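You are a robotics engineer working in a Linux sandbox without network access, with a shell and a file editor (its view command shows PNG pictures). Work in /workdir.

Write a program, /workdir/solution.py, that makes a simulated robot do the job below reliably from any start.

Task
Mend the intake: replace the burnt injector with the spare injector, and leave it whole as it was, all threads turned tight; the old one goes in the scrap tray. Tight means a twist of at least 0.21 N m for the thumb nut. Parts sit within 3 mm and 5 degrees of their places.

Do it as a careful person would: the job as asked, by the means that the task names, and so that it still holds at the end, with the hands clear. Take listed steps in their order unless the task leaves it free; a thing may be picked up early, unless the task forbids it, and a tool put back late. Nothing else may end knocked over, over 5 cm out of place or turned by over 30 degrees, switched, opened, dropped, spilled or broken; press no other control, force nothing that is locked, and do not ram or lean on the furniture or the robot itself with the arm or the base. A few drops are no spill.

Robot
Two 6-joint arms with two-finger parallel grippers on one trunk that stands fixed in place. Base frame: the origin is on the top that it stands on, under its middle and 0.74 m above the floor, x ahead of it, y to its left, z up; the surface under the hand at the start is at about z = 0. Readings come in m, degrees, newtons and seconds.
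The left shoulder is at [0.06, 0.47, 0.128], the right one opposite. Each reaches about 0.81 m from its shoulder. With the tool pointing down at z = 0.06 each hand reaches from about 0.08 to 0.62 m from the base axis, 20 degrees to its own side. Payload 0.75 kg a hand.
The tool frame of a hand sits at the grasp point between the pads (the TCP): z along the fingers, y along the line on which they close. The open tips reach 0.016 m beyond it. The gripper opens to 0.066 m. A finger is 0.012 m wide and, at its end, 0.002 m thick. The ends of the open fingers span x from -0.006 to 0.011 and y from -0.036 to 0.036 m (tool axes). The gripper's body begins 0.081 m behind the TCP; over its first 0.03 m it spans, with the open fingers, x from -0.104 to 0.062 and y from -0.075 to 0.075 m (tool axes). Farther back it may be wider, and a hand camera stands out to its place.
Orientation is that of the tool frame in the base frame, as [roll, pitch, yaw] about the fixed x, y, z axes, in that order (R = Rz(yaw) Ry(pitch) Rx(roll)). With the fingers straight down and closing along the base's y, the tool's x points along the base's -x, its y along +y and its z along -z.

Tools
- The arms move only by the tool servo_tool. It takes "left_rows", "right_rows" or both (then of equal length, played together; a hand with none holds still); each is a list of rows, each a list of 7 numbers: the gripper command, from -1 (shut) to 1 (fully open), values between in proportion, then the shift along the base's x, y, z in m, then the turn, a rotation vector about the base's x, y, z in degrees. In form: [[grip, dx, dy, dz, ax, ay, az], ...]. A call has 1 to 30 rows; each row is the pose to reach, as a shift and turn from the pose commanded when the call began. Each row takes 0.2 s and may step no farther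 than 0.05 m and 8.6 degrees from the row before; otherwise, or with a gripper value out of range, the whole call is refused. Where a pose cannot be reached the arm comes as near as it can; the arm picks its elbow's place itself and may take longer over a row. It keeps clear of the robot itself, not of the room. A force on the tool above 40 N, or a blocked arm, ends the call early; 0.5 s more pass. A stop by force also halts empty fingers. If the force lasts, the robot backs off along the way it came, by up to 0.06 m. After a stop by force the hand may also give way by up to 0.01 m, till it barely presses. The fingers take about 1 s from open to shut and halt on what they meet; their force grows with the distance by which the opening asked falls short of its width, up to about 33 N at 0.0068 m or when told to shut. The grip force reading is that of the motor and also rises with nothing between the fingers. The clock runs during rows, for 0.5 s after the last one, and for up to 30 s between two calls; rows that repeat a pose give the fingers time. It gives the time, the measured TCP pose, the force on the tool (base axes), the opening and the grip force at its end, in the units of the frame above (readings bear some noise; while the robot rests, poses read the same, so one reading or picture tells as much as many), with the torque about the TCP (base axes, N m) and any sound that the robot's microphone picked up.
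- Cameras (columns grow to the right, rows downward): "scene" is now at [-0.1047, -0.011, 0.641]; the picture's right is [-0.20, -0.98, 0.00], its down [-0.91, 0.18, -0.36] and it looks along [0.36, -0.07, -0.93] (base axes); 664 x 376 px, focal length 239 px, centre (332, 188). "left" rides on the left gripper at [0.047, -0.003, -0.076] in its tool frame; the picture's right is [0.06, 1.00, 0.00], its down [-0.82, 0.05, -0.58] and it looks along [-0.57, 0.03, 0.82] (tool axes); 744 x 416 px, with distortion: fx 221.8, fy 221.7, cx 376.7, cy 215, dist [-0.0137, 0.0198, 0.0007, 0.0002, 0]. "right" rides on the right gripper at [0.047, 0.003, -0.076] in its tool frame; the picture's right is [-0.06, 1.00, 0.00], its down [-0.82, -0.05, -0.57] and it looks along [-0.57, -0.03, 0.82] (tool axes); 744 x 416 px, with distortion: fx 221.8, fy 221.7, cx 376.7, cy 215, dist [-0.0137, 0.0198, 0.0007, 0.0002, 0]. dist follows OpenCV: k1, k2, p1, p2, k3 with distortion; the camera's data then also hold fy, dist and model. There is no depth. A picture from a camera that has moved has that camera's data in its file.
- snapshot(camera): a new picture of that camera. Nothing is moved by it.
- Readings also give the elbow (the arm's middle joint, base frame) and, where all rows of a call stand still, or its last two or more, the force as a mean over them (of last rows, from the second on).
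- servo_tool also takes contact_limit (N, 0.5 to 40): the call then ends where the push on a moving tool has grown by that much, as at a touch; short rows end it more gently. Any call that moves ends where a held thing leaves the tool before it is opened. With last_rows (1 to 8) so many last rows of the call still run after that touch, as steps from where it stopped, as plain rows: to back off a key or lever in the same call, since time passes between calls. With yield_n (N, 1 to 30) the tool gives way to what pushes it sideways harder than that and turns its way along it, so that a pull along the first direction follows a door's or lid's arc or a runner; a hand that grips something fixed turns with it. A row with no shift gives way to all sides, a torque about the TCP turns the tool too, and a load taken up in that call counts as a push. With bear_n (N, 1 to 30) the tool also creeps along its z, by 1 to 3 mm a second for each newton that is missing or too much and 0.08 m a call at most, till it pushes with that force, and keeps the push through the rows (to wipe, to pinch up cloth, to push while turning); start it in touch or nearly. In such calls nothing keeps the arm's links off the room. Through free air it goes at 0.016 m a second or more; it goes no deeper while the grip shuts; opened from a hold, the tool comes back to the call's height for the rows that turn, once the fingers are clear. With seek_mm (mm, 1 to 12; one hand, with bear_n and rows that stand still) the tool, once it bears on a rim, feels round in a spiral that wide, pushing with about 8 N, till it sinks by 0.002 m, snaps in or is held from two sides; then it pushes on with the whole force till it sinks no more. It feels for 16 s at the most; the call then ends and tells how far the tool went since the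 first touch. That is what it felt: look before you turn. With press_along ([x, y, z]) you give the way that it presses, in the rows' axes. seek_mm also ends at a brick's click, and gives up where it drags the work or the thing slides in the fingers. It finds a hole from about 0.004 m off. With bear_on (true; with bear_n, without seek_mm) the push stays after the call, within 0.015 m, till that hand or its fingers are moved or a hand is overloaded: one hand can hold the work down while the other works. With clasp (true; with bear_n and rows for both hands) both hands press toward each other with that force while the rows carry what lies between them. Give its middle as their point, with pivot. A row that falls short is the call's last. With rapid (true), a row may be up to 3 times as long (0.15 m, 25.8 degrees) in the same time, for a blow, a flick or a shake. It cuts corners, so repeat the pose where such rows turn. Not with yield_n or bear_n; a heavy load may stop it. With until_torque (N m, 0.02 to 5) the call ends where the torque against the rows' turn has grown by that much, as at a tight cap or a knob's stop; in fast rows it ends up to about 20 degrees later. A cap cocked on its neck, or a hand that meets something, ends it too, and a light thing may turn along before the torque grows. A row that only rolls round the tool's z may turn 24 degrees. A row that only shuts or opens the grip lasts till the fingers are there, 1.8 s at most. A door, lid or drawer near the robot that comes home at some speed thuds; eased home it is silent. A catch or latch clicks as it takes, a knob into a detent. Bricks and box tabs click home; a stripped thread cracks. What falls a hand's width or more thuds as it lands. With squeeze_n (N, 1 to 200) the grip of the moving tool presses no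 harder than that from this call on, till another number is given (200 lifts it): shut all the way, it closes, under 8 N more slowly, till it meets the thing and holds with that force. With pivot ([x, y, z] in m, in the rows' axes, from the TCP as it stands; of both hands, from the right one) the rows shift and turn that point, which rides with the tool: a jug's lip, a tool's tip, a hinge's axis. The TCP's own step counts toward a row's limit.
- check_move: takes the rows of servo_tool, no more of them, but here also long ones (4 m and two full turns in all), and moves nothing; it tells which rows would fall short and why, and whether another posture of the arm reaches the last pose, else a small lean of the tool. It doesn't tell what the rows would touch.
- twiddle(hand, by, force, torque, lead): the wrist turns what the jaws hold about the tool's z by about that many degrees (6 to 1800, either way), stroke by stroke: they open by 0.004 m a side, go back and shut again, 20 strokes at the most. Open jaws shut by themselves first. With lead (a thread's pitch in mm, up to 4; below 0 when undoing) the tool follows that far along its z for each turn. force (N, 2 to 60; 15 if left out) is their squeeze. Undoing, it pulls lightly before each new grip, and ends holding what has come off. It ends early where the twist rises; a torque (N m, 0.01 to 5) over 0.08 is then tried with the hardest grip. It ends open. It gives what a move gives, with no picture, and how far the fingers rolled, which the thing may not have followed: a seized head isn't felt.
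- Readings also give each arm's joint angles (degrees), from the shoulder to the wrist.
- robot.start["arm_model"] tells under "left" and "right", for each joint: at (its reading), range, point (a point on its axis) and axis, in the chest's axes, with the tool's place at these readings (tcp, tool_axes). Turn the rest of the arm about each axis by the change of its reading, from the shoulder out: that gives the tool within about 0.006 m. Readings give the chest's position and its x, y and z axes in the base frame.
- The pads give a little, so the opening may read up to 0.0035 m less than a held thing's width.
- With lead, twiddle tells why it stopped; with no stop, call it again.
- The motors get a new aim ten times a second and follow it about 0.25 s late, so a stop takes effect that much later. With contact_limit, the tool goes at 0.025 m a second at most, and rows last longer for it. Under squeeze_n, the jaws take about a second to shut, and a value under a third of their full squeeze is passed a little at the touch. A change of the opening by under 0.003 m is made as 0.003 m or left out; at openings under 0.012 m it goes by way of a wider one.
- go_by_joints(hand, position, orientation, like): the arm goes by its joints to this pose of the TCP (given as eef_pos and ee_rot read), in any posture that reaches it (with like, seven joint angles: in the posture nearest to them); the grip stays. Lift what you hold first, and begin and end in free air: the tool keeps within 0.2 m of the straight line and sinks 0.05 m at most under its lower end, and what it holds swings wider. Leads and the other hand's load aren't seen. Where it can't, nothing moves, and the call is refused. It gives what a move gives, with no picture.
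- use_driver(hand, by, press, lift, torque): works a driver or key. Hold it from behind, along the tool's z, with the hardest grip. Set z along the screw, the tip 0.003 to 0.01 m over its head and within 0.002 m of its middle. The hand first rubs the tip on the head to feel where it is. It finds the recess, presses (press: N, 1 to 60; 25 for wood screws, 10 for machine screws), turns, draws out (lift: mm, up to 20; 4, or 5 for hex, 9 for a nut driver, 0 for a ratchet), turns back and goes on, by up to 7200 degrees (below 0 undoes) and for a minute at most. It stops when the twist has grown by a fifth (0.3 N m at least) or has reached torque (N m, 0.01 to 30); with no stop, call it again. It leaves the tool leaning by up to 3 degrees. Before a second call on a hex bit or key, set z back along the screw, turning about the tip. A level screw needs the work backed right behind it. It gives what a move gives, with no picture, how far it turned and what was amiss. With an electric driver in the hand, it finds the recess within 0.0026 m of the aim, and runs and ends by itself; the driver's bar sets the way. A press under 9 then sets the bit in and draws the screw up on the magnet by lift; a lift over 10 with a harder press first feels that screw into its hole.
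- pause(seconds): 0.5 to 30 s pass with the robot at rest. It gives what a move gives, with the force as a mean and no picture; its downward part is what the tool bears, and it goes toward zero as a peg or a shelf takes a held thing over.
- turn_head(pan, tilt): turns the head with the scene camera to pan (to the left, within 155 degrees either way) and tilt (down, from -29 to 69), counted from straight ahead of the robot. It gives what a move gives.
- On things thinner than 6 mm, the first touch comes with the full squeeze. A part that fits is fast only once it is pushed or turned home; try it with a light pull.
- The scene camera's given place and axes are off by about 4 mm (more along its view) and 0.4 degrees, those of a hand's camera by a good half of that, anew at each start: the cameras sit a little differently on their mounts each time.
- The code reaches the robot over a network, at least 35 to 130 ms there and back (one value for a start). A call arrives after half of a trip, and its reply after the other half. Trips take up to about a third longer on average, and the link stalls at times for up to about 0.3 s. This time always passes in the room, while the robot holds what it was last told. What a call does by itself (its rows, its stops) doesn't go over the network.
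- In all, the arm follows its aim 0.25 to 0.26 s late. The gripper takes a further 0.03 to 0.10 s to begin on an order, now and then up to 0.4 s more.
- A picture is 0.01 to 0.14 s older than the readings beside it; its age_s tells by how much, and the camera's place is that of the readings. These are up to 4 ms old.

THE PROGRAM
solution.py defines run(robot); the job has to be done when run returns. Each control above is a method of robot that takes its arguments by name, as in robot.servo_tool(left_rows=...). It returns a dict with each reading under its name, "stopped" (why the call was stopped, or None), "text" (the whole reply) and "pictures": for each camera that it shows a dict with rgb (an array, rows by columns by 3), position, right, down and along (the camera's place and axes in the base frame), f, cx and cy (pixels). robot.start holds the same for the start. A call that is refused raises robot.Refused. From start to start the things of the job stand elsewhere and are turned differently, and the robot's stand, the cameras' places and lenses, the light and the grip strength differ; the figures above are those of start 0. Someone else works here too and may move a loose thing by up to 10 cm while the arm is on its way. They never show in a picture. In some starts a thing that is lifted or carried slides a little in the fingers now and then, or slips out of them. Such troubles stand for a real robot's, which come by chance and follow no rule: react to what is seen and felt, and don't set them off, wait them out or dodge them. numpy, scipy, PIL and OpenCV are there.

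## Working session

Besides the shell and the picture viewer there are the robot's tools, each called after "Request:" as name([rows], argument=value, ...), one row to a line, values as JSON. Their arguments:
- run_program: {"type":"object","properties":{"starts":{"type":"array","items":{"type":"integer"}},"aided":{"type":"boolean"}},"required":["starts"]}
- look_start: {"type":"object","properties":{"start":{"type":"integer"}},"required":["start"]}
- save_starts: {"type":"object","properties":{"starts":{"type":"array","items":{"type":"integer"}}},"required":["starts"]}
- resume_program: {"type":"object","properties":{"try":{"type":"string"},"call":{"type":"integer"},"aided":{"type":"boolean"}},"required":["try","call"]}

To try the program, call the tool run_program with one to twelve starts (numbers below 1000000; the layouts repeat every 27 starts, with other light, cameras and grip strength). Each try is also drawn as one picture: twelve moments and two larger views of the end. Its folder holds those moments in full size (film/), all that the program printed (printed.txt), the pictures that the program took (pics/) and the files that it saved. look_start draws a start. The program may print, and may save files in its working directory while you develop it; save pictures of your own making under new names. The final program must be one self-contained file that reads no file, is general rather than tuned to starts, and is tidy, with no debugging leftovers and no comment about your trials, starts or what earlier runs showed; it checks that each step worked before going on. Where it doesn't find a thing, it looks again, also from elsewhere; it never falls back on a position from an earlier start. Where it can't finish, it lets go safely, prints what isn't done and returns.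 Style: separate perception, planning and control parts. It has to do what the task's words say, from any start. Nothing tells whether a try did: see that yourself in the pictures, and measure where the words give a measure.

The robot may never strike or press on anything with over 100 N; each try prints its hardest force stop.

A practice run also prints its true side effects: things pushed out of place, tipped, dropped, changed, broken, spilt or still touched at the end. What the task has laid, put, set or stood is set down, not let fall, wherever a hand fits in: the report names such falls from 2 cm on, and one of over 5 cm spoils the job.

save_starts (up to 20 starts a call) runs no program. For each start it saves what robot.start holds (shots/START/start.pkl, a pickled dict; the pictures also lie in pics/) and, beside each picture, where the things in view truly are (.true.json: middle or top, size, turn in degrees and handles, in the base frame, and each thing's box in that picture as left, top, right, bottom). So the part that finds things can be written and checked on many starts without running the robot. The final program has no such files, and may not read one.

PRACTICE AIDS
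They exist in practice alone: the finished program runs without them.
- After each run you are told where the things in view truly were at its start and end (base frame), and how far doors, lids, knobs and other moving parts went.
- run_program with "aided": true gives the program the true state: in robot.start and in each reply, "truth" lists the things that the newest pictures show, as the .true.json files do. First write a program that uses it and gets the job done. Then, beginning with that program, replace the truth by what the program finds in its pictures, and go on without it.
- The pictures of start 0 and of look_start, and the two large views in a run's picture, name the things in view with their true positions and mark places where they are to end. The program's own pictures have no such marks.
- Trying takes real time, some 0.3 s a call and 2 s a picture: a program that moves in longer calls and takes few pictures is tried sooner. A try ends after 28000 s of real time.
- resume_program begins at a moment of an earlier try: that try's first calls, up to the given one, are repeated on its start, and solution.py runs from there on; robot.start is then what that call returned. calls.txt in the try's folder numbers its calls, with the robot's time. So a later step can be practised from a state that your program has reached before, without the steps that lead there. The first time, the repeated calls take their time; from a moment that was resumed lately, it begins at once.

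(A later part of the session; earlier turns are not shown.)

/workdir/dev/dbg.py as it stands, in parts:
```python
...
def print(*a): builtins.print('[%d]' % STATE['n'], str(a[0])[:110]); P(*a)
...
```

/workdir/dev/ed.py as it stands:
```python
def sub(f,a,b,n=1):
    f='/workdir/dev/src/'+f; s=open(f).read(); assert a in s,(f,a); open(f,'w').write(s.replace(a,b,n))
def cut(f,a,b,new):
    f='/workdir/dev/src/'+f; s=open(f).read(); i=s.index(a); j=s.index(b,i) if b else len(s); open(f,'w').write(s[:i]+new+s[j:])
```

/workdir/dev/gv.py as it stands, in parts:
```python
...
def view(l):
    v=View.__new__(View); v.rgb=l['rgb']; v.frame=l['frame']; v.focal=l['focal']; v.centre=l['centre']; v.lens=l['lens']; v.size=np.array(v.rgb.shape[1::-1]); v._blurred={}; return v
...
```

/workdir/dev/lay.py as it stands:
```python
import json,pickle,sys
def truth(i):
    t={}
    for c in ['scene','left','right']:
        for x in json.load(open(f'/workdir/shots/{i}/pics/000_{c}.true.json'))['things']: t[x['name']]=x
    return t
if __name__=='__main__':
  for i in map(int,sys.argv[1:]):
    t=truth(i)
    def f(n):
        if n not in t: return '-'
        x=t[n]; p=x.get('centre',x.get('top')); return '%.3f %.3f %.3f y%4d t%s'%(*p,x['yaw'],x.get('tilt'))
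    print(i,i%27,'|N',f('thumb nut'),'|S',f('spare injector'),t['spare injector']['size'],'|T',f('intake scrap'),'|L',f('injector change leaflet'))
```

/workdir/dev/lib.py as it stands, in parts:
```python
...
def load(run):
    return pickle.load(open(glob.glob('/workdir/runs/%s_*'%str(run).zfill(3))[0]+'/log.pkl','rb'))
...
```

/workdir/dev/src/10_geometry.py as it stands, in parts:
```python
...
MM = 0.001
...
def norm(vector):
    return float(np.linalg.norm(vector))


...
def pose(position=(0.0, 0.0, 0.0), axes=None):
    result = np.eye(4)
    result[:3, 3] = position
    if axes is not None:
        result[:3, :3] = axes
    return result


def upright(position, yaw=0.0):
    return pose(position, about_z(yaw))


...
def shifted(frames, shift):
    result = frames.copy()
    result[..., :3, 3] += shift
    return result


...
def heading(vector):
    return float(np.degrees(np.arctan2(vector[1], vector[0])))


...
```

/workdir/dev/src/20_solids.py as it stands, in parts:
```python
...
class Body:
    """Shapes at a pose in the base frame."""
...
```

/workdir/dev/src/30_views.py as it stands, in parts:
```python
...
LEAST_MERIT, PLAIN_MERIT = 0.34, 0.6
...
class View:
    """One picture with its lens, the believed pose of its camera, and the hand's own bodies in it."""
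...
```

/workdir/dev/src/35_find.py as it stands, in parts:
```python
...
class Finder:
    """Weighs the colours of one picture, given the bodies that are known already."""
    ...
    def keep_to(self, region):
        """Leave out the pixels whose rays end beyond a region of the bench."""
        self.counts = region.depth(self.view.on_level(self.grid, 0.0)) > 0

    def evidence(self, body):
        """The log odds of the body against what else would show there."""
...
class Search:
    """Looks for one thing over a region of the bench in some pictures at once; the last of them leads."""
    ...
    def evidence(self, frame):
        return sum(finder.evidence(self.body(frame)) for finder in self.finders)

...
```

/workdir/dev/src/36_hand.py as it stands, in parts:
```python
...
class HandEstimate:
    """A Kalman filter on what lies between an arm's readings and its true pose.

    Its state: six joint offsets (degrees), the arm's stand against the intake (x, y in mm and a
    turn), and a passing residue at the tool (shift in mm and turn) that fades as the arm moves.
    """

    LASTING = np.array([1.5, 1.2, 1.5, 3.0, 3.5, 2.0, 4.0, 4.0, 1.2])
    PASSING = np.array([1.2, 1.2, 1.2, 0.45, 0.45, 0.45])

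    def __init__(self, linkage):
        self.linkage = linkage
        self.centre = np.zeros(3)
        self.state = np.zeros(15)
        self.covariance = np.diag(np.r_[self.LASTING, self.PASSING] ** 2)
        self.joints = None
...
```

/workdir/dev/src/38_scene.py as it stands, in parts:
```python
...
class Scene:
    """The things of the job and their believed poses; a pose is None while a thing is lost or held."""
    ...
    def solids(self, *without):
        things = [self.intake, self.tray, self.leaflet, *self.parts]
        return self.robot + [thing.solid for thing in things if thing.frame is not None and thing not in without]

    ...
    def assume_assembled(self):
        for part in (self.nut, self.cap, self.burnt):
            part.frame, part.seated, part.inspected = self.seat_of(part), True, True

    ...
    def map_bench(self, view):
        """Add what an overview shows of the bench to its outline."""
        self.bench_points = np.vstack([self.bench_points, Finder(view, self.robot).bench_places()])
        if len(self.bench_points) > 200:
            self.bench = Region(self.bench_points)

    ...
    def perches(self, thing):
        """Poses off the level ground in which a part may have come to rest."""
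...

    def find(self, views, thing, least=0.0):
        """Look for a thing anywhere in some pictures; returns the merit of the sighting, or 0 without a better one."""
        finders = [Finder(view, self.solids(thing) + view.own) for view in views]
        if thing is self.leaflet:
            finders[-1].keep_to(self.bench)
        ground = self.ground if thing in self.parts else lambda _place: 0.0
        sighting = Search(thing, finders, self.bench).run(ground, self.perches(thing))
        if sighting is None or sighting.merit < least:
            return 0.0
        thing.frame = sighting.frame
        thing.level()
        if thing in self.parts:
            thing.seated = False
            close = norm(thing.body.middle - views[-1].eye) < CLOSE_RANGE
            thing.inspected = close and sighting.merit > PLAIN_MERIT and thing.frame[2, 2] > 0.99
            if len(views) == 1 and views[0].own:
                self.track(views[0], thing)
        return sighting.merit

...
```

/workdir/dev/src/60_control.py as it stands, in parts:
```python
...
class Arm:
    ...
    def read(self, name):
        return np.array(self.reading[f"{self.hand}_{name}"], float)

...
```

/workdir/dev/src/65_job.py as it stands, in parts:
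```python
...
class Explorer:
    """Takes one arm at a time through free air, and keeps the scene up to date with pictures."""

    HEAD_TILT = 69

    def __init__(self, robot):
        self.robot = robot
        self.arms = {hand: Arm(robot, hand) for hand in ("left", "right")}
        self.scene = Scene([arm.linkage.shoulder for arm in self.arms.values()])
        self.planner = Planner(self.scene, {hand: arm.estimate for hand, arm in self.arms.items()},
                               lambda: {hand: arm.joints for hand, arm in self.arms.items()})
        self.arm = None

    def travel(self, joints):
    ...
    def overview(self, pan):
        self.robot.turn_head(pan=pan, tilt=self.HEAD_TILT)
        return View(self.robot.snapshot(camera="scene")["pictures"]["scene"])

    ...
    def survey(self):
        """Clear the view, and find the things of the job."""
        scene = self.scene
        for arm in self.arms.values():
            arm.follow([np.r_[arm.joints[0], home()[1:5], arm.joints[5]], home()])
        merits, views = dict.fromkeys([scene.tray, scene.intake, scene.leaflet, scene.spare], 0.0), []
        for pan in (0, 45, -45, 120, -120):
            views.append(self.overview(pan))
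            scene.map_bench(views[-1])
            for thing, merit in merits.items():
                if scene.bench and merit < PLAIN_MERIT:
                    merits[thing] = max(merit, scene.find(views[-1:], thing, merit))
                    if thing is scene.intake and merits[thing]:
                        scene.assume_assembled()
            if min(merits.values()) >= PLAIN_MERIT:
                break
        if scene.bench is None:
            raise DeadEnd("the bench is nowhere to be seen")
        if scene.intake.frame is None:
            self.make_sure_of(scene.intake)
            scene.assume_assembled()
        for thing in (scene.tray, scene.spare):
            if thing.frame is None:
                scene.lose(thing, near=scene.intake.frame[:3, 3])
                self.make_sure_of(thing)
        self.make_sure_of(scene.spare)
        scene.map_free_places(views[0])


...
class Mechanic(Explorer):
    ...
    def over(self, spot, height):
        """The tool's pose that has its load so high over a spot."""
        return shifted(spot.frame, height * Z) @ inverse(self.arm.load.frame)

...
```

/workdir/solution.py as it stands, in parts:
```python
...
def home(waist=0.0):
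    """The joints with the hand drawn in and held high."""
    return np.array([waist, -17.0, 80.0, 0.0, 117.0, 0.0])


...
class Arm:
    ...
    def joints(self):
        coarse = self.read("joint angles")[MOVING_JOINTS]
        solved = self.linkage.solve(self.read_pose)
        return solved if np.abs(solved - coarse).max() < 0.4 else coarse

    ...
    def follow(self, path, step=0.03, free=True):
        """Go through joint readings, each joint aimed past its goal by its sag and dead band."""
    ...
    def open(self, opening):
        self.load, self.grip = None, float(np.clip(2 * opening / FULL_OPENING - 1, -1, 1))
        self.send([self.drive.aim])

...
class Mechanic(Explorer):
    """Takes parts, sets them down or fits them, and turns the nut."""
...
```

```bash
cd /workdir/dev; cat lib.py; cat tfa.sh; cat tf.py; cat b.sh; cat ed.py; ls ../shots | wc -l
```

```text
import glob,pickle,sys,numpy as np,cv2
exec(''.join(open(f).read() for f in sorted(glob.glob('/workdir/dev/src/[1-6]*.py'))))
np.set_printoptions(suppress=True, linewidth=220, precision=2)
def load(run):
    return pickle.load(open(glob.glob('/workdir/runs/%s_*'%str(run).zfill(3))[0]+'/log.pkl','rb'))
def restore(l):
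    v=View.__new__(View); v.rgb=l['rgb']; v.frame=l['frame']; v.focal=l['focal']; v.centre=l['centre']; v.lens=l['lens']
    v.size=np.array(v.rgb.shape[1::-1]); v._blurred={}; v.own=[]
    sc=Scene([np.array([.06,.47,.128]),np.array([.06,-.47,.128])])
    for t in [sc.intake,sc.tray,sc.leaflet,*sc.parts]: t.frame=l['things'][t.name]
    if 'head' not in l['tag']: v.own=finger_bodies(l['tool'],l['opening'])
    return v,sc
def overlay(v,bodies,others,crop,scale=6):
    im=cv2.resize(v.rgb[crop[1]:crop[3],crop[0]:crop[2]],None,fx=scale,fy=scale,interpolation=cv2.INTER_CUBIC)
    e=v.edges(bodies,others); px=v.project(e.points); w,tr=v.offsets(e,px,2.0)
    for p,ww,t in zip(px,w,tr):
        q=((p-crop[:2]+0.5)*scale).astype(int); cv2.circle(im,tuple(map(int,q)),2,(0,255,0) if t*np.exp(-.5*(ww/.8)**2)>.5 else (255,0,255),-1)
    return im
from mont import mont
def planner_at(run,i):
    d='/workdir/runs/'+run; L=pickle.load(open(d+'/log.pkl','rb')); v,sc=restore(L[i])
    st=pickle.load(open('/workdir/shots/%d/start.pkl'%(int(run.split('start')[1])%27),'rb'))
    hands={h:HandEstimate(Linkage(st['arm_model'][h],np.array(st['chest position']))) for h in ('left','right')}
    v0,s0=restore(L[0]); sc.map_bench(v0); keep=[p.frame for p in sc.parts]
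    for p in sc.parts[:3]: p.frame=sc.seat_of(p)
    sc.spare.frame=L[3]['things']['spare injector']; sc.map_free_places(v0)
    for p,f in zip(sc.parts,keep): p.frame=f
    return Planner(sc,hands),sc,L
def why(pl,g,frame,solids):
    hand=pl.hands[g.hand]; tool=frame@g.frame
    if lean(tool)>pl.MOST_LEAN: return 'lean'
    out=[]
    for place in (tool,backed(tool,HOVER),shifted(tool,.04*Z)):
        j=reach(hand,place)
        if j is None: return 'reach %s'%(hand.joints_for(place),)
        cs=[clearance(hand,j,g.width+FINGER_ROOM,[])]+[clearance(hand,j,g.width+FINGER_ROOM,[b]) for b in solids]
        out.append('%d:%.1f'%(np.argmin(cs),min(cs)*1000))
    return out
export OMP_NUM_THREADS=1 OPENBLAS_NUM_THREADS=1; (python3 tf.py $(seq 0 17) > /tmp/a.txt 2>&1 &  python3 tf.py $(seq 18 27) 30 32 33 37 40 50 51 77 104 > /tmp/b.txt 2>&1; wait); cat /tmp/a.txt /tmp/b.txt
import sys,pickle,time,glob,os
for f in sorted(glob.glob('/workdir/dev/src/[1-3]*.py')): exec(open(f).read())
from lay import truth
np.set_printoptions(suppress=True,precision=1,linewidth=200)
def err(s,T,sym=360):
    if s is None: return 'NONE'
    if T is None: return '? %s %.0f s%.2f'%(s.frame[:2,3]*1000,heading(s.frame[:,0]),s.merit)
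    d=norm((s.frame[:3,3]-T[:3,3])[:2])*1000; a=(heading(s.frame[:,0])-heading(T[:,0])+sym/2)%sym-sym/2
    return '%5.1f %5.1f s%.2f%s'%(d,a,s.merit,' !!' if d>15 or abs(a)>25 else '')
for i in map(int,sys.argv[1:]):
    t0=time.time(); st=pickle.load(open(f'/workdir/shots/{i}/start.pkl','rb')); t=truth(i); v=View(st['pictures']['scene'])
    n=t['thumb nut']; F=upright([*n['centre'][:2],0],n['yaw']+90)@pose((0,.036,0)); T=t['intake scrap']; L=t.get('injector change leaflet'); S=t['spare injector']
    known=[Body(MAST,np.eye(4)),Body(ARM_FOOT,pose((.06,.47,0))),Body(ARM_FOOT,pose((.06,-.47,0)))]
    tray=Thing('tray',TRAY,[((0,0,.03),RED)]); intake=Thing('intake',INTAKE,[((-.032,.046,.012),RED),((0,-.036,.157),BRASS)])
    leaf=Thing('l',LEAFLET,[((x,y,z),PAPER) for x in (-.1,0,.1) for y,z in ((-.05,.08),(.03,0))]); sp=an_injector('s',YELLOW,(165,165,165))
    out=[]; R=Region(Finder(v,known).bench_places()); G=lambda p:0.
    s=Search(tray,[Finder(v,known)],R).run(G,[]); out.append(err(s,upright([*T['top'][:2],0],T['yaw']),180))
    if s: known.append(Body(TRAY,s.frame))
    s=Search(intake,[Finder(v,known)],R).run(G,[]); out.append(err(s,F))
    if s: known+=[Body(INTAKE,s.frame),Body(NUT,s.frame@pose((0,-.036,.128))),Body(CAP,s.frame@pose((0,0,.121)))]
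    f=Finder(v,known); f.keep_to(R); s=Search(leaf,[f],R).run(G,[]); out.append(err(s,L and upright([*L['centre'][:2],0],L['yaw'])))
    if s: known.append(Body(LEAFLET,s.frame))
    s=Search(sp,[Finder(v,known)],R).run(G,[]); out.append(err(s,upright([*S['centre'][:2],0],S['yaw']+90)@pose((.007,0,0)))+(' lying' if s and s.frame[2,2]<.5 else ''))
    print('%3d'%i,' | '.join(out),'%.0fs'%(time.time()-t0),flush=True)
cd /workdir/dev; cat src/[1-6]*.py dbg.py $1 > ../solution.py; python3 -c "import ast;ast.parse(open('../solution.py').read())"
def sub(f,a,b,n=1):
    f='/workdir/dev/src/'+f; s=open(f).read(); assert a in s,(f,a); open(f,'w').write(s.replace(a,b,n))
def cut(f,a,b,new):
    f='/workdir/dev/src/'+f; s=open(f).read(); i=s.index(a); j=s.index(b,i) if b else len(s); open(f,'w').write(s[:i]+new+s[j:])
37
```

```bash
cd /workdir/dev; cp -r src src_old8; cat > /tmp/cap.py <<'E'

import pickle
def run(robot):
    m = Mechanic(robot); out = dict(pics={}, truth={}, start={k: v for k, v in robot.start.items() if k != 'pictures'})
    for arm in m.arms.values():
        arm.follow([np.r_[arm.joints[0], home()[1:5], arm.joints[5]], home()])
    for pan in (0, 45, -45, 120, -120):
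        robot.turn_head(pan=pan, tilt=69); r = robot.snapshot(camera='scene')
        out['pics'][pan] = dict(r['pictures']['scene'])
        for t in r.get('truth', []): out['truth'][t['name']] = t
    pickle.dump(out, open('over.pkl', 'wb'))
E
cat src/[1-6]*.py /tmp/cap.py > ../solution.py
```

```text
(no output)
```

Request:
run_program(starts=[162,163,164,165,166,167,168,170,172,175,176,178], aided=true)

```text
start 162: the program ran to its end; ended at 25 s after 12 calls; force stops 0; side effects: none; picture: runs/034_start162/film.png
truly, at the start (base frame, m): spare injector middle [0.078, 0.173, 0.034], turned 44.0 degrees; fuel cap middle [0.12, 0.045, 0.133], turned -90.0 degrees; thumb nut middle [0.12, 0.014, 0.143], turned -90.0 degrees; burnt injector middle [0.113, 0.05, 0.1], turned -90.0 degrees; intake scrap top [0.122, -0.172, 0.004], turned -54.0 degrees; injector change leaflet middle [0.347, 0.034, 0.133], turned -90.0 degrees; scrap tray middle [0.122, -0.172, 0.023], turned -54.0 degrees
truly, at the end (base frame, m): intake scrap top [0.122, -0.172, 0.004], turned -54.0 degrees

start 163: the program ran to its end; ended at 24 s after 12 calls; force stops 0; side effects: none; picture: runs/034_start163/film.png
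truly, at the start (base frame, m): spare injector middle [0.192, 0.141, 0.034], turned 30.0 degrees; fuel cap middle [0.12, 0.045, 0.133], turned -90.0 degrees; thumb nut middle [0.12, 0.014, 0.143], turned -90.0 degrees; burnt injector middle [0.113, 0.05, 0.1], turned -90.0 degrees; intake scrap top [0.219, -0.203, 0.004], turned -96.0 degrees; injector change leaflet middle [0.383, 0.138, 0.133], turned -75.0 degrees; scrap tray middle [0.219, -0.203, 0.023], turned -96.0 degrees
truly, at the end (base frame, m): spare injector middle [0.192, 0.141, 0.034], turned 30.0 degrees; intake scrap top [0.219, -0.203, 0.004], turned -96.0 degrees

start 164: the program ran to its end; ended at 20 s after 12 calls; force stops 0; side effects: none; picture: runs/034_start164/film.png
truly, at the start (base frame, m): spare injector middle [0.061, 0.229, 0.034], turned -28.0 degrees; fuel cap middle [0.12, -0.055, 0.133], turned -90.0 degrees; thumb nut middle [0.12, -0.086, 0.143], turned -90.0 degrees; burnt injector middle [0.113, -0.05, 0.1], turned -90.0 degrees; intake scrap top [0.024, -0.244, 0.004], turned -51.0 degrees; injector change leaflet middle [0.385, -0.115, 0.133], turned -96.0 degrees; scrap tray middle [0.024, -0.244, 0.023], turned -51.0 degrees
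truly, at the end (base frame, m): intake scrap top [0.024, -0.244, 0.004], turned -51.0 degrees

start 165: the program ran to its end; ended at 20 s after 12 calls; force stops 0; side effects: none; picture: runs/034_start165/film.png
truly, at the start (base frame, m): spare injector middle [0.534, -0.063, 0.034], turned 57.0 degrees; fuel cap middle [0.38, 0.055, 0.133], turned 90.0 degrees; thumb nut middle [0.38, 0.086, 0.143], turned 90.0 degrees; burnt injector middle [0.387, 0.05, 0.1], turned 90.0 degrees; intake scrap top [0.392, 0.319, 0.004], turned 98.0 degrees; scrap tray middle [0.392, 0.319, 0.023], turned 98.0 degrees; injector change leaflet middle [0.177, -0.042, 0.133], turned 90.0 degrees
truly, at the end (base frame, m): fuel cap middle [0.38, 0.055, 0.133], turned 90.0 degrees; thumb nut middle [0.38, 0.086, 0.143], turned 90.0 degrees; burnt injector middle [0.387, 0.05, 0.1], turned 90.0 degrees; intake scrap top [0.392, 0.319, 0.004], turned 98.0 degrees; scrap tray middle [0.392, 0.319, 0.023], turned 98.0 degrees

start 166: the program ran to its end; ended at 21 s after 12 calls; force stops 0; side effects: none; picture: runs/034_start166/film.png
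truly, at the start (base frame, m): spare injector middle [0.188, 0.178, 0.034], turned -153.0 degrees; fuel cap middle [0.12, 0.045, 0.133], turned -90.0 degrees; thumb nut middle [0.12, 0.014, 0.143], turned -90.0 degrees; burnt injector middle [0.113, 0.05, 0.1], turned -90.0 degrees; intake scrap top [0.179, -0.149, 0.004], turned -74.0 degrees; injector change leaflet middle [0.43, 0.01, 0.133], turned -106.0 degrees
truly, at the end (base frame, m): spare injector middle [0.188, 0.178, 0.034], turned -153.0 degrees; intake scrap top [0.179, -0.149, 0.004], turned -74.0 degrees

start 167: the program ran to its end; ended at 21 s after 12 calls; force stops 0; side effects: none; picture: runs/034_start167/film.png
truly, at the start (base frame, m): spare injector middle [0.346, -0.319, 0.034], turned 100.0 degrees; fuel cap middle [0.38, -0.145, 0.133], turned 90.0 degrees; thumb nut middle [0.38, -0.114, 0.143], turned 90.0 degrees; burnt injector middle [0.387, -0.15, 0.1], turned 90.0 degrees; intake scrap top [0.404, 0.162, 0.004], turned 101.0 degrees; injector change leaflet middle [0.194, -0.148, 0.133], turned 87.0 degrees; scrap tray middle [0.404, 0.162, 0.023], turned 101.0 degrees
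truly, at the end (base frame, m): spare injector middle [0.346, -0.319, 0.034], turned 100.0 degrees; fuel cap middle [0.38, -0.145, 0.133], turned 90.0 degrees; thumb nut middle [0.38, -0.114, 0.143], turned 90.0 degrees; burnt injector middle [0.387, -0.15, 0.1], turned 90.0 degrees; intake scrap top [0.404, 0.162, 0.004], turned 101.0 degrees; injector change leaflet middle [0.194, -0.148, 0.133], turned 87.0 degrees

start 168: the program ran to its end; ended at 21 s after 12 calls; force stops 0; side effects: none; picture: runs/034_start168/film.png
truly, at the start (base frame, m): spare injector middle [0.125, 0.224, 0.037], turned 12.0 degrees; fuel cap middle [0.12, -0.055, 0.133], turned -90.0 degrees; thumb nut middle [0.12, -0.086, 0.143], turned -90.0 degrees; burnt injector middle [0.113, -0.05, 0.1], turned -90.0 degrees; intake scrap top [0.045, -0.216, 0.004], turned -108.0 degrees; injector change leaflet middle [0.369, -0.101, 0.133], turned -76.0 degrees; scrap tray middle [0.045, -0.216, 0.023], turned -108.0 degrees
truly, at the end (base frame, m): intake scrap top [0.045, -0.216, 0.004], turned -108.0 degrees

start 170: the program ran to its end; ended at 22 s after 12 calls; force stops 0; side effects: none; picture: runs/034_start170/film.png
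truly, at the start (base frame, m): spare injector middle [0.072, 0.079, 0.034], turned 47.0 degrees; fuel cap middle [0.12, -0.005, 0.133], turned -90.0 degrees; thumb nut middle [0.12, -0.036, 0.143], turned -90.0 degrees; burnt injector middle [0.113, 0.0, 0.1], turned -90.0 degrees; intake scrap top [0.063, -0.166, 0.004], turned -79.0 degrees; injector change leaflet middle [0.324, 0.051, 0.133], turned -77.0 degrees; scrap tray middle [0.063, -0.166, 0.023], turned -79.0 degrees
truly, at the end (base frame, m): intake scrap top [0.063, -0.166, 0.004], turned -79.0 degrees

start 172: the program ran to its end; ended at 19 s after 12 calls; force stops 0; side effects: none; picture: runs/034_start172/film.png
truly, at the start (base frame, m): spare injector middle [0.188, 0.04, 0.034], turned -87.0 degrees; fuel cap middle [0.03, 0.105, 0.133], turned 90.0 degrees; thumb nut middle [0.03, 0.136, 0.143], turned 90.0 degrees; burnt injector middle [0.037, 0.1, 0.1], turned 90.0 degrees; intake scrap top [0.118, 0.255, 0.004], turned 87.0 degrees; scrap tray middle [0.118, 0.255, 0.023], turned 87.0 degrees
truly, at the end (base frame, m): spare injector middle [0.188, 0.04, 0.034], turned -87.0 degrees

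start 175: the program ran to its end; ended at 20 s after 12 calls; force stops 0; side effects: none; picture: runs/034_start175/film.png
truly, at the start (base frame, m): spare injector middle [0.093, 0.036, 0.034], turned -63.0 degrees; fuel cap middle [0.03, 0.105, 0.133], turned 90.0 degrees; thumb nut middle [0.03, 0.136, 0.143], turned 90.0 degrees; burnt injector middle [0.037, 0.1, 0.1], turned 90.0 degrees; intake scrap top [0.111, 0.254, 0.004], turned 74.0 degrees; scrap tray middle [0.111, 0.254, 0.023], turned 74.0 degrees
truly, at the end (base frame, m): spare injector middle [0.093, 0.036, 0.034], turned -63.0 degrees; intake scrap top [0.111, 0.254, 0.004], turned 74.0 degrees

start 176: the program ran to its end; ended at 20 s after 12 calls; force stops 0; side effects: none; picture: runs/034_start176/film.png
truly, at the start (base frame, m): spare injector middle [0.194, 0.153, 0.034], turned 132.0 degrees; fuel cap middle [0.12, -0.055, 0.133], turned -90.0 degrees; thumb nut middle [0.12, -0.086, 0.143], turned -90.0 degrees; burnt injector middle [0.113, -0.05, 0.1], turned -90.0 degrees; intake scrap top [0.077, -0.259, 0.004], turned -99.0 degrees; injector change leaflet middle [0.283, -0.149, 0.133], turned -90.0 degrees; scrap tray middle [0.077, -0.259, 0.023], turned -99.0 degrees
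truly, at the end (base frame, m): spare injector middle [0.194, 0.153, 0.034], turned 132.0 degrees; fuel cap middle [0.12, -0.055, 0.133], turned -90.0 degrees; thumb nut middle [0.12, -0.086, 0.143], turned -90.0 degrees; intake scrap top [0.077, -0.259, 0.004], turned -99.0 degrees; injector change leaflet middle [0.283, -0.149, 0.133], turned -90.0 degrees

start 178: the program ran to its end; ended at 19 s after 12 calls; force stops 0; side effects: none; picture: runs/034_start178/film.png
truly, at the start (base frame, m): spare injector middle [0.214, -0.027, 0.034], turned 116.0 degrees; fuel cap middle [0.12, -0.055, 0.133], turned -90.0 degrees; thumb nut middle [0.12, -0.086, 0.143], turned -90.0 degrees; burnt injector middle [0.113, -0.05, 0.1], turned -90.0 degrees; intake scrap top [0.02, -0.238, 0.004], turned -62.0 degrees
truly, at the end (base frame, m): spare injector middle [0.214, -0.027, 0.034], turned 116.0 degrees; fuel cap middle [0.12, -0.055, 0.133], turned -90.0 degrees; thumb nut middle [0.12, -0.086, 0.143], turned -90.0 degrees; intake scrap top [0.02, -0.238, 0.004], turned -62.0 degrees
```

```bash
cd /workdir/dev; python3 - <<'E'
import sys; sys.path.insert(0,'/workdir/dev')
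from ed import *
sub('38_scene.py','''    def find(self, views, thing, least=0.0):
        """Look for a thing anywhere in some pictures; returns the merit of the sighting, or 0 without a better one."""
        finders = [Finder(view, self.solids(thing) + view.own) for view in views]
        if thing is self.leaflet:
            finders[-1].keep_to(self.bench)
        ground = self.ground if thing in self.parts else lambda _place: 0.0
        sighting = Search(thing, finders, self.bench).run(ground, self.perches(thing))
''','''    def finders(self, views, thing):
        finders = [Finder(view, self.solids(thing) + view.own) for view in views]
        if thing is self.leaflet:
            for finder in finders:
                finder.keep_to(self.bench)
        return finders

    def borne_out(self, views, thing, frame):
        """How well the colours of several overviews agree with a pose, allowing for their cameras' errors."""
        errors = [shifted(frame, np.array([x, y, 0]) * 7 * MM) for x in (-1, 0, 1) for y in (-1, 0, 1)]
        return sum(max(finder.evidence(Body(thing.shapes, there)) for there in errors)
                   for finder in self.finders(views, thing))

    def review(self, views, thing):
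        """Look for a thing in the newest overview; an earlier sighting gives way only if all of them say so."""
        earlier, merit = thing.frame, self.find(views[-1:], thing)
        if merit and earlier is not None:
            old, new = (self.borne_out(views, thing, frame) for frame in (earlier, thing.frame))
            if new < old + 0.1 * abs(old):
                thing.frame = earlier
        return merit

    def find(self, views, thing, least=0.0):
        """Look for a thing anywhere in some pictures; returns the merit of the sighting, or 0 without a better one."""
        ground = self.ground if thing in self.parts else lambda _place: 0.0
        sighting = Search(thing, self.finders(views, thing), self.bench).run(ground, self.perches(thing))
''')
sub('65_job.py','''                    merits[thing] = max(merit, scene.find(views[-1:], thing, merit))
''','''                    merits[thing] = max(merit, scene.review(views, thing))
''')
E
cat > so.py <<'E'
import sys,pickle,glob,time,re
exec(''.join(open(f).read() for f in sorted(glob.glob('/workdir/dev/src/[1-6]*.py'))))
np.set_printoptions(suppress=True,precision=1,linewidth=200)
ALL='all' in sys.argv
for d in [a for a in sys.argv[1:] if a!='all']:
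    o=pickle.load(open(d+'/over.pkl','rb')); t=o['truth']; t0=time.time()
    sc=Scene([np.array([.06,.47,.128]),np.array([.06,-.47,.128])])
    n=t['thumb nut']; L=t.get('injector change leaflet'); S=t['spare injector']; T=t['intake scrap']
    TR={sc.intake:upright([*n['centre'][:2],0],n['yaw']+90)@pose((0,.036,0)),sc.tray:upright([*T['top'][:2],0],T['yaw']),
        sc.leaflet:L and upright([*L['centre'][:2],0],L['yaw']),sc.spare:upright([*S['centre'][:2],0],S['yaw']+90)@pose((.007,0,0))}
    def err(th,f):
        if f is None: return 'None'
        if TR[th] is None: return '?%s'%(f[:2,3]*1000)
        sym=180 if th is sc.tray else 360
        dd=norm((f[:3,3]-TR[th][:3,3])[:2])*1000; a=(heading(f[:,0])-heading(TR[th][:,0])+sym/2)%sym-sym/2
        return '%.0fmm %.0fd%s'%(dd,a,' !!' if dd>17 or abs(a)>(25 if th is sc.spare else 2.5) else '')
    bo=sc.borne_out; log=[]
    def spy(views,th,f):
        r=bo(views,th,f); log.append('(%s e%.0f)'%(err(th,f),r)); return r
    sc.borne_out=spy
    merits,views=dict.fromkeys([sc.tray,sc.intake,sc.leaflet,sc.spare],0.),[]
    print(d)
    for pan in (0,45,-45,120,-120):
        views.append(View(o['pics'][pan])); sc.map_bench(views[-1])
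        for th,m in merits.items():
            if m<PLAIN_MERIT or (ALL and th in (sc.intake,sc.leaflet)):
                r=sc.review(views,th); merits[th]=max(m,r)
                if th is sc.intake and merits[th]: sc.assume_assembled()
                if log or (pan==0 and r<.6): print('    ',pan,th.name,'%.2f'%r,*log,'->',err(th,th.frame))
                log.clear()
    print('  END',' | '.join('%s %.2f %s'%(th.name[:4],merits[th],err(th,th.frame)) for th in merits),'%.0fs'%(time.time()-t0),flush=True)
E
export OMP_NUM_THREADS=1; ds=(../runs/034_*); (python3 so.py all ${ds[@]:0:6} > /tmp/a.txt 2>&1 & python3 so.py all ${ds[@]:6:6} > /tmp/b.txt 2>&1; wait); cat /tmp/a.txt /tmp/b.txt
```

```text
../runs/034_start162
     45 intake 0.74 (2mm 1d e3185) (3mm 1d e3235) -> 2mm 1d
     45 leaflet 0.85 (?[346.4  38.3] e17698) (?[349.2  38.7] e17970) -> ?[346.4  38.3]
     -45 intake 0.80 (2mm 1d e5363) (4mm 1d e5485) -> 2mm 1d
     -45 leaflet 0.89 (?[346.4  38.3] e28572) (?[343.9  38.8] e28793) -> ?[346.4  38.3]
     120 intake 0.81 (2mm 1d e7044) (7mm 1d e7362) -> 2mm 1d
     120 leaflet 0.77 (?[346.4  38.3] e30518) (?[466.9 209.5] e12590) -> ?[346.4  38.3]
  END scra 0.95 3mm 1d | inta 0.81 2mm 1d | leaf 0.91 ?[346.4  38.3] | spar 0.75 3mm -4d 39s
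../runs/034_start163
     0 intake 0.57 -> 5mm -0d
     45 intake 0.68 (5mm -0d e4102) (4mm -0d e4091) -> 5mm -0d
     45 leaflet 0.64 (?[390.2 142.5] e17421) (?[390.4 135.1] e17412) -> ?[390.2 142.5]
     -45 intake 0.68 (5mm -0d e6717) (6mm -0d e6681) -> 5mm -0d
     -45 leaflet 0.73 (?[390.2 142.5] e28358) (?[393.1 134.4] e28391) -> ?[390.2 142.5]
     120 intake 0.82 (5mm -0d e8048) (3mm -0d e7894) -> 5mm -0d
     120 leaflet 0.65 (?[390.2 142.5] e30666) (?[465.8 315.5] e13501) -> ?[390.2 142.5]
  END scra 0.81 5mm -0d | inta 0.82 5mm -0d | leaf 0.74 ?[390.2 142.5] | spar 0.72 8mm -3d 34s
../runs/034_start164
     0 spare injector 0.34 -> 34mm 93d !!
     45 intake 0.73 (4mm 0d e3717) (5mm 0d e3921) -> 4mm 0d
     45 leaflet 0.51 (?[ 382.6 -116.4] e14987) (?[ 502.1 -171. ] e7005) -> ?[ 382.6 -116.4]
     45 spare injector 0.36 (34mm 93d !! e-8) (39mm 51d !! e7) -> 39mm 51d !!
     -45 intake 0.75 (4mm 0d e5758) (4mm 0d e5744) -> 4mm 0d
     -45 leaflet 0.60 (?[ 382.6 -116.4] e22833) (?[ 382.2 -112.1] e22938) -> ?[ 382.6 -116.4]
     -45 spare injector 0.72 (39mm 51d !! e-14) (5mm -1d e372) -> 5mm -1d
  END scra 0.94 4mm 0d | inta 0.75 4mm 0d | leaf 0.92 ?[ 382.6 -116.4] | spar 0.72 5mm -1d 38s
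../runs/034_start165
     0 intake 0.60 -> 8mm -0d
     0 spare injector 0.38 -> 23mm 88d !!
     45 intake 0.67 (8mm -0d e2247) (8mm -0d e2405) -> 8mm -0d
     45 leaflet 0.84 (?[178.9 -34.4] e3996) (?[175.9 -35.5] e4305) -> ?[178.9 -34.4]
     45 spare injector 0.58 (23mm 88d !! e43) (9mm -5d e156) -> 9mm -5d
     -45 intake 0.71 (8mm -0d e3735) (8mm 0d e3736) -> 8mm -0d
     -45 leaflet 0.89 (?[178.9 -34.4] e6430) (?[182.2 -36.1] e7026) -> ?[178.9 -34.4]
     -120 leaflet 0.66 (?[178.9 -34.4] e11465) (?[182.6 -41.7] e12202) -> ?[178.9 -34.4]
  END scra 0.95 9mm 0d | inta 0.71 8mm -0d | leaf 0.97 ?[178.9 -34.4] | spar 0.58 9mm -5d 42s
../runs/034_start166
     45 leaflet 0.93 (?[426.1   4.8] e11080) (?[429.5   2.2] e11070) -> ?[426.1   4.8]
     -45 leaflet 0.70 (?[426.1   4.8] e17077) (?[425.6   6.8] e17066) -> ?[426.1   4.8]
     120 intake 0.76 (4mm -1d e5838) (6mm -1d e5776) -> 4mm -1d
     120 leaflet 0.53 (?[426.1   4.8] e17446) (?[514.   30.6] e11615) -> ?[426.1   4.8]
     -120 leaflet 0.85 (?[426.1   4.8] e17821) (?[435.2   7.5] e12939) -> ?[426.1   4.8]
  END scra 0.79 6mm -1d | inta 0.76 4mm -1d | leaf 0.93 ?[426.1   4.8] | spar 0.70 4mm 1d 35s
../runs/034_start167
     0 intake 0.55 -> 10mm -0d
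     0 spare injector 0.54 -> 10mm 12d
     45 leaflet 0.88 (9mm -0d e5706) (8mm -0d e5658) -> 9mm -0d
     45 spare injector 0.43 (10mm 12d e272) (11mm 6d e297) -> 10mm 12d
     -45 leaflet 0.84 (9mm -0d e8039) (9mm -0d e7975) -> 9mm -0d
     -45 spare injector 0.58 (10mm 12d e343) (10mm 20d e344) -> 10mm 12d
     120 leaflet 0.42 (9mm -0d e8408) (40mm 167d !! e-11075) -> 9mm -0d
     -120 intake 0.62 (10mm -0d e3235) (13mm -1d e3148) -> 10mm -0d
     -120 leaflet 0.77 (9mm -0d e12523) (9mm -1d e12683) -> 9mm -0d
     -120 spare injector 0.46 (10mm 12d e392) (33mm 16d !! e95) -> 10mm 12d
  END scra 0.93 14mm -0d | inta 0.62 10mm -0d | leaf 0.88 9mm -0d | spar 0.58 10mm 12d 42s
../runs/034_start168
     45 intake 0.68 (8mm 0d e4212) (7mm 0d e4401) -> 8mm 0d
     45 leaflet 0.38 (?[364.1 -95.6] e20577) (?[360.9 -99.5] e20338) -> ?[364.1 -95.6]
     -45 intake 0.69 (8mm 0d e6499) (8mm 0d e6741) -> 8mm 0d
     -45 leaflet 0.87 (?[364.1 -95.6] e32173) (?[369.1 -94.6] e32170) -> ?[364.1 -95.6]
     -120 leaflet 0.36 (?[364.1 -95.6] e32451) (?[ 449.8 -349.6] e-166) -> ?[364.1 -95.6]
  END scra 0.80 9mm 0d | inta 0.69 8mm 0d | leaf 0.91 ?[364.1 -95.6] | spar 0.71 6mm 1d 40s
../runs/034_start170
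     0 intake 0.59 -> 3mm -0d
     45 intake 0.73 (3mm -0d e2617) (2mm -0d e2550) -> 3mm -0d
     45 leaflet 0.90 (?[321.7  49.7] e14843) (?[323.7  48.7] e14829) -> ?[321.7  49.7]
     -45 intake 0.73 (3mm -0d e4208) (3mm -0d e4141) -> 3mm -0d
     -45 leaflet 0.96 (?[321.7  49.7] e24854) (?[321.   51.3] e24779) -> ?[321.7  49.7]
     120 intake 0.84 (3mm -0d e5386) (3mm -0d e5331) -> 3mm -0d
     120 leaflet 0.99 (?[321.7  49.7] e28081) (?[327.6  51.1] e28108) -> ?[321.7  49.7]
  END scra 0.91 3mm 0d | inta 0.84 3mm -0d | leaf 0.99 ?[321.7  49.7] | spar 0.80 2mm -3d 32s
../runs/034_start172
     0 leaflet 0.54 -> ?[-207.3   73.6]
     45 intake 0.64 (7mm 0d e1731) (4mm 0d e1730) -> 7mm 0d
     45 leaflet 0.71 (?[-207.3   73.6] e9119) (?[-199.4   70.3] e9111) -> ?[-207.3   73.6]
     -45 intake 0.61 (7mm 0d e2592) (10mm 0d e2576) -> 7mm 0d
     -45 leaflet 0.72 (?[-207.3   73.6] e11801) (?[-208.5   75.1] e11994) -> ?[-207.3   73.6]
     120 intake 0.70 (7mm 0d e3425) (5mm 0d e3438) -> 7mm 0d
     120 leaflet 0.61 (?[-207.3   73.6] e16627) (?[-205.6   -4.5] e9195) -> ?[-207.3   73.6]
     -120 leaflet 0.79 (?[-207.3   73.6] e20849) (?[-211.2   82. ] e21097) -> ?[-207.3   73.6]
  END scra 0.75 12mm -1d | inta 0.70 7mm 0d | leaf 0.79 ?[-207.3   73.6] | spar 0.77 9mm -1d 40s
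../runs/034_start175
     0 leaflet 0.00 -> None
     45 intake 0.68 (4mm 0d e2966) (2mm -0d e2908) -> 4mm 0d
     -45 intake 0.67 (4mm 0d e4432) (5mm 0d e4628) -> 4mm 0d
     -45 leaflet 0.64 (?[-273.6  161. ] e11622) (?[-280.9  156. ] e6393) -> ?[-273.6  161. ]
     120 intake 0.67 (4mm 0d e5985) (4mm -0d e6405) -> 4mm 0d
     120 leaflet 0.81 (?[-273.6  161. ] e19966) (?[-272.4  153.9] e19764) -> ?[-273.6  161. ]
     -120 leaflet 0.73 (?[-273.6  161. ] e25240) (?[-264.7  156.3] e25062) -> ?[-273.6  161. ]
  END scra 0.89 4mm -1d | inta 0.68 4mm 0d | leaf 0.81 ?[-273.6  161. ] | spar 0.79 3mm -3d 42s
../runs/034_start176
     0 spare injector 0.35 -> 25mm 34d !!
     45 intake 0.74 (9mm 0d e2967) (9mm 0d e2896) -> 9mm 0d
     45 leaflet 0.81 (10mm 1d e19036) (9mm 1d e19127) -> 10mm 1d
     45 spare injector 0.65 (25mm 34d !! e46) (9mm 7d e151) -> 9mm 7d
     -45 intake 0.75 (9mm 0d e4635) (8mm 0d e4657) -> 9mm 0d
     -45 leaflet 0.89 (10mm 1d e27697) (8mm 1d e27651) -> 10mm 1d
     120 intake 0.78 (9mm 0d e5131) (10mm -1d e4423) -> 9mm 0d
     -120 intake 0.58 (9mm 0d e6424) (5mm 0d e6082) -> 9mm 0d
  END scra 0.79 9mm 0d | inta 0.78 9mm 0d | leaf 0.89 10mm 1d | spar 0.65 9mm 7d 38s
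../runs/034_start178
     0 intake 0.57 -> 4mm 0d
     0 spare injector 0.43 -> 28mm -103d !!
     45 intake 0.66 (4mm 0d e3065) (3mm 0d e3104) -> 4mm 0d
     45 leaflet 0.61 (?[400.2  30.7] e14087) (?[400.8  30.8] e14038) -> ?[400.2  30.7]
     45 spare injector 0.74 (28mm -103d !! e74) (5mm 8d e172) -> 5mm 8d
     -45 intake 0.72 (4mm 0d e4859) (4mm 0d e4827) -> 4mm 0d
     -45 leaflet 0.86 (?[400.2  30.7] e22578) (?[400.6  32.3] e22472) -> ?[400.2  30.7]
     -120 intake 0.57 (4mm 0d e6745) (3mm 1d e6531) -> 4mm 0d
  END scra 0.73 3mm 0d | inta 0.72 4mm 0d | leaf 0.86 ?[400.2  30.7] | spar 0.74 5mm 8d 34s
```

```bash
cd /workdir/dev; python3 - <<'E'
import sys; sys.path.insert(0,'/workdir/dev')
from ed import *
cut('38_scene.py','    def review(self, views, thing):','    def find(self, views, thing, least','''    def review(self, views, thing, support):
        """Look for a thing in the newest overview; an earlier sighting gives way only if all of them say so.

        Support is the summed merit of the sightings that agree with the thing's pose; returns its new value.
        """
        earlier, merit = thing.frame, self.find(views[-1:], thing)
        if earlier is None or not merit:
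            return support + merit
        old, new = (self.borne_out(views, thing, frame) for frame in (earlier, thing.frame))
        if new > old + 0.1 * abs(old):
            return merit
        thing.frame = earlier
        return support + merit * (new > old - 0.1 * abs(old))

''')
cut('65_job.py','        merits, views = dict.fromkeys','        if scene.bench is None:','''        supports, views = dict.fromkeys([scene.tray, scene.intake, scene.leaflet, scene.spare], 0.0), []
        for pan in (0, 45, -45, 120, -120):
            views.append(self.overview(pan))
            scene.map_bench(views[-1])
            for thing, support in supports.items():
                if scene.bench and support < self.AMPLE_SUPPORT:
                    supports[thing] = scene.review(views, thing, support)
                    if thing is scene.intake and supports[thing]:
                        scene.assume_assembled()
            if min(supports.values()) >= self.AMPLE_SUPPORT:
                break
''')
sub('65_job.py','    HEAD_TILT = 69\n','    HEAD_TILT = 69\n    AMPLE_SUPPORT = 0.85\n')
sub('36_hand.py','2.0, 4.0, 4.0, 1.2]','2.0, 5.0, 5.0, 1.2]')
s=open('so.py').read()
s=s.replace("if m<PLAIN_MERIT or (ALL and th in (sc.intake,sc.leaflet)):","if m<.85:").replace("r=sc.review(views,th); merits[th]=max(m,r)","r=merits[th]=sc.review(views,th,m)").replace("if log or (pan==0 and r<.6): print","if '!!' in str(log) or pan in (120,-120): print")
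open('so.py','w').write(s)
E
export OMP_NUM_THREADS=1; ds=(../runs/034_*); (python3 so.py ${ds[@]:0:6} > /tmp/a.txt 2>&1 & python3 so.py ${ds[@]:6:6} > /tmp/b.txt 2>&1; wait); cat /tmp/a.txt /tmp/b.txt
```

```text
../runs/034_start162
  END scra 0.95 3mm 1d | inta 1.40 2mm 1d | leaf 0.91 ?[346.4  38.3] | spar 1.47 3mm -4d 14s
../runs/034_start163
  END scra 1.64 5mm -0d | inta 1.25 5mm -0d | leaf 1.38 ?[390.2 142.5] | spar 1.40 8mm -3d 21s
../runs/034_start164
     45 spare injector 0.36 (34mm 93d !! e-8) (39mm 51d !! e7) -> 39mm 51d !!
     -45 spare injector 0.72 (39mm 51d !! e-14) (5mm -1d e372) -> 5mm -1d
     120 spare injector 0.72 -> 5mm -1d
     -120 spare injector 0.72 -> 5mm -1d
  END scra 0.94 4mm 0d | inta 1.36 4mm 0d | leaf 0.92 ?[ 382.6 -116.4] | spar 0.72 5mm -1d 19s
../runs/034_start165
     45 spare injector 0.58 (23mm 88d !! e43) (9mm -5d e156) -> 9mm -5d
     120 spare injector 0.58 -> 9mm -5d
     -120 spare injector 0.58 -> 9mm -5d
  END scra 0.95 9mm 0d | inta 1.26 8mm -0d | leaf 0.97 ?[178.9 -34.4] | spar 0.58 9mm -5d 16s
../runs/034_start166
     120 intake 1.38 (4mm -1d e5838) (6mm -1d e5776) -> 4mm -1d
  END scra 1.58 6mm -1d | inta 1.38 4mm -1d | leaf 0.90 ?[426.1   4.8] | spar 1.41 4mm 1d 20s
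../runs/034_start167
     120 intake 0.55 -> 10mm -0d
     -120 intake 1.18 (10mm -0d e3235) (13mm -1d e3148) -> 10mm -0d
  END scra 0.93 14mm -0d | inta 1.18 10mm -0d | leaf 0.86 9mm -0d | spar 0.98 10mm 12d 18s
../runs/034_start168
     45 spare injector 0.71 (6mm 1d e295) (7mm -74d !! e213) -> 6mm 1d
     120 spare injector 0.62 (7mm -0d e800) (16mm -6d e890) -> 16mm -6d
     -120 spare injector 0.62 -> 16mm -6d
  END scra 1.55 9mm 0d | inta 1.29 8mm 0d | leaf 0.91 ?[364.1 -95.6] | spar 0.62 16mm -6d 23s
../runs/034_start170
  END scra 0.91 3mm 0d | inta 1.33 3mm -0d | leaf 0.94 ?[321.7  49.7] | spar 1.52 2mm -3d 14s
../runs/034_start172
  END scra 1.62 12mm -1d | inta 1.24 7mm 0d | leaf 1.26 ?[-207.3   73.6] | spar 1.50 9mm -1d 18s
../runs/034_start175
     120 leaflet 1.45 (?[-273.6  161. ] e19966) (?[-272.4  153.9] e19764) -> ?[-273.6  161. ]
  END scra 0.89 4mm -1d | inta 1.31 4mm 0d | leaf 1.45 ?[-273.6  161. ] | spar 1.55 3mm -3d 25s
../runs/034_start176
     45 spare injector 0.65 (25mm 34d !! e46) (9mm 7d e151) -> 9mm 7d
  END scra 1.55 9mm 0d | inta 1.38 9mm 0d | leaf 1.63 10mm 1d | spar 1.32 9mm 7d 24s
../runs/034_start178
     45 spare injector 0.74 (28mm -103d !! e74) (5mm 8d e172) -> 5mm 8d
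  END scra 1.48 3mm 0d | inta 1.23 4mm 0d | leaf 1.42 ?[400.2  30.7] | spar 1.44 5mm 8d 21s
```

```bash
cd /workdir; grep -h "TEXT" runs/0[23]*/dbg.txt | sed 's/^\[[ 0-9]*\] *//' | cut -c1-100 | sed 's/[0-9.]\+/N/g' | sort | uniq -c | sort -rn | head; grep -il "crack" runs/*/dbg.txt runs/*/calls.txt | head; awk 'length>120{print FILENAME": "FNR": "length}' dev/src/*.py; python3 -m pyflakes --version; python3 -m flake8 --version; python3 -m pylint --version; grep -h -A3 "turn True" runs/032*/dbg.txt | grep "turn " | cut -c1-150 | head -40
```

```text
     33 TEXT ["left hand out of reach, approached as far as the arm can: row N (row N: the arm would meet th
     10 TEXT ["right hand out of reach, approached as far as the arm can: row N (row N: the arm would meet t
      7 TEXT ['heard: thud']
dev/src/65_job.py: 214: 121
[312  486]   turn True j7 -132 rise 0.0 F [ 2.7 -3.7 -3.3] Tz -0.34 TRUE [120.  14. 143.] y-74.0 t0
[321  499]   turn True j7 -9 rise 0.0 F [0.2 0.2 1. ] Tz -0.19 TRUE [120.  14. 143.] y-75.0 t0
[303  472]   turn True j7 -116 rise 0.0 F [ 3.3 -3.8  0.3] Tz -0.35 TRUE [120.  14. 143.] y-60.0 t0
[311  481]   turn True j7 -2 rise 0.0 F [ 1.  -1.3  0. ] Tz -0.45 TRUE [120.  14. 143.] y-60.0 t0
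[302  454]   turn True j7 102 rise 0.3 F [-4.   2.5 -0.1] Tz -0.22 TRUE [120. -86. 143.] y-60.0 t0
[311  466]   turn True j7 10 rise 0.3 F [-0.3 -1.8  0.3] Tz -0.03 TRUE [120. -86. 143.] y-61.0 t0
[425  736]   turn True j7 -127 rise 0.2 F [ 2.8 -2.8  2.1] Tz -0.26 TRUE [380.  86. 143.] y87.0 t0
[434  747]   turn True j7 -2 rise 0.2 F [ 3.2 -1.9  2.4] Tz -0.25 TRUE [380.  86. 143.] y87.0 t0
[356  504]   turn True j7 131 rise 0.0 F [-1.2 -1.  -0.6] Tz -0.18 TRUE [ 380. -114.  143.] y54.0 t0
[365  517]   turn True j7 7 rise 0.0 F [-2.2 -0.4  0.3] Tz -0.09 TRUE [ 380. -114.  143.] y53.0 t0
[317  486]   turn True j7 134 rise 0.0 F [-1.2  2.7  1.9] Tz -0.26 TRUE [120. -86. 143.] y-89.0 t0
[325  498]   turn True j7 11 rise 0.0 F [-0.2 -0.3 -3.2] Tz 0.02 TRUE [120. -86. 143.] y-90.0 t0
[316  494]   turn True j7 122 rise 0.3 F [-2.8  1.8 -5. ] Tz -0.34 TRUE [120. -36. 143.] y-74.0 t0
[325  505]   turn True j7 2 rise 0.3 F [0.4 0.8 2.1] Tz -0.28 TRUE [120. -36. 143.] y-74.0 t0
[358  532]   turn True j7 -84 rise 0.4 F [ 0.3 -0.8  3.2] Tz -0.08 TRUE [ 30. 136. 144.] y73.0 t0
[366  546]   turn True j7 -19 rise 0.4 F [ 0.  -0.4 -0.9] Tz -0.17 TRUE [ 30. 136. 144.] y55.0 t0
[315  525]   turn True j7 -108 rise 0.0 F [-0.5 -0.2 -0.5] Tz -0.13 TRUE [ 30. 136. 144.] y133.0 t0
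[324  540]   turn True j7 -17 rise 0.0 F [-0.4 -0.4  0.9] Tz -0.16 TRUE [ 30. 136. 143.] y117.0 t0
[325  537]   turn True j7 101 rise 0.0 F [-0.3 -0.4 -0.5] Tz -0.17 TRUE [120. -86. 143.] y88.0 t0
[333  549]   turn True j7 10 rise 0.0 F [ 0.7 -1.2 -2. ] Tz -0.13 TRUE [120. -86. 143.] y87.0 t0
[351  532]   turn True j7 -127 rise 0.0 F [ 2.7 -1.  -3.9] Tz -0.27 TRUE [120.  64. 143.] y-96.0 t0
[359  541]   turn True j7 -1 rise 0.0 F [ 1.8 -1.7  0.8] Tz -0.3 TRUE [120.  64. 143.] y-97.0 t0
[310  490]   turn True j7 121 rise 0.0 F [0.1 0.  2. ] Tz -0.18 TRUE [120. -86. 144.] y-92.0 t0
[318  506]   turn True j7 25 rise 0.0 F [-0.7 -0.3 -1.4] Tz -0.28 TRUE [120. -86. 143.] y-105.0 t0
python3.13: No module named pyflakes
python3.13: No module named flake8
python3.13: No module named pylint
```

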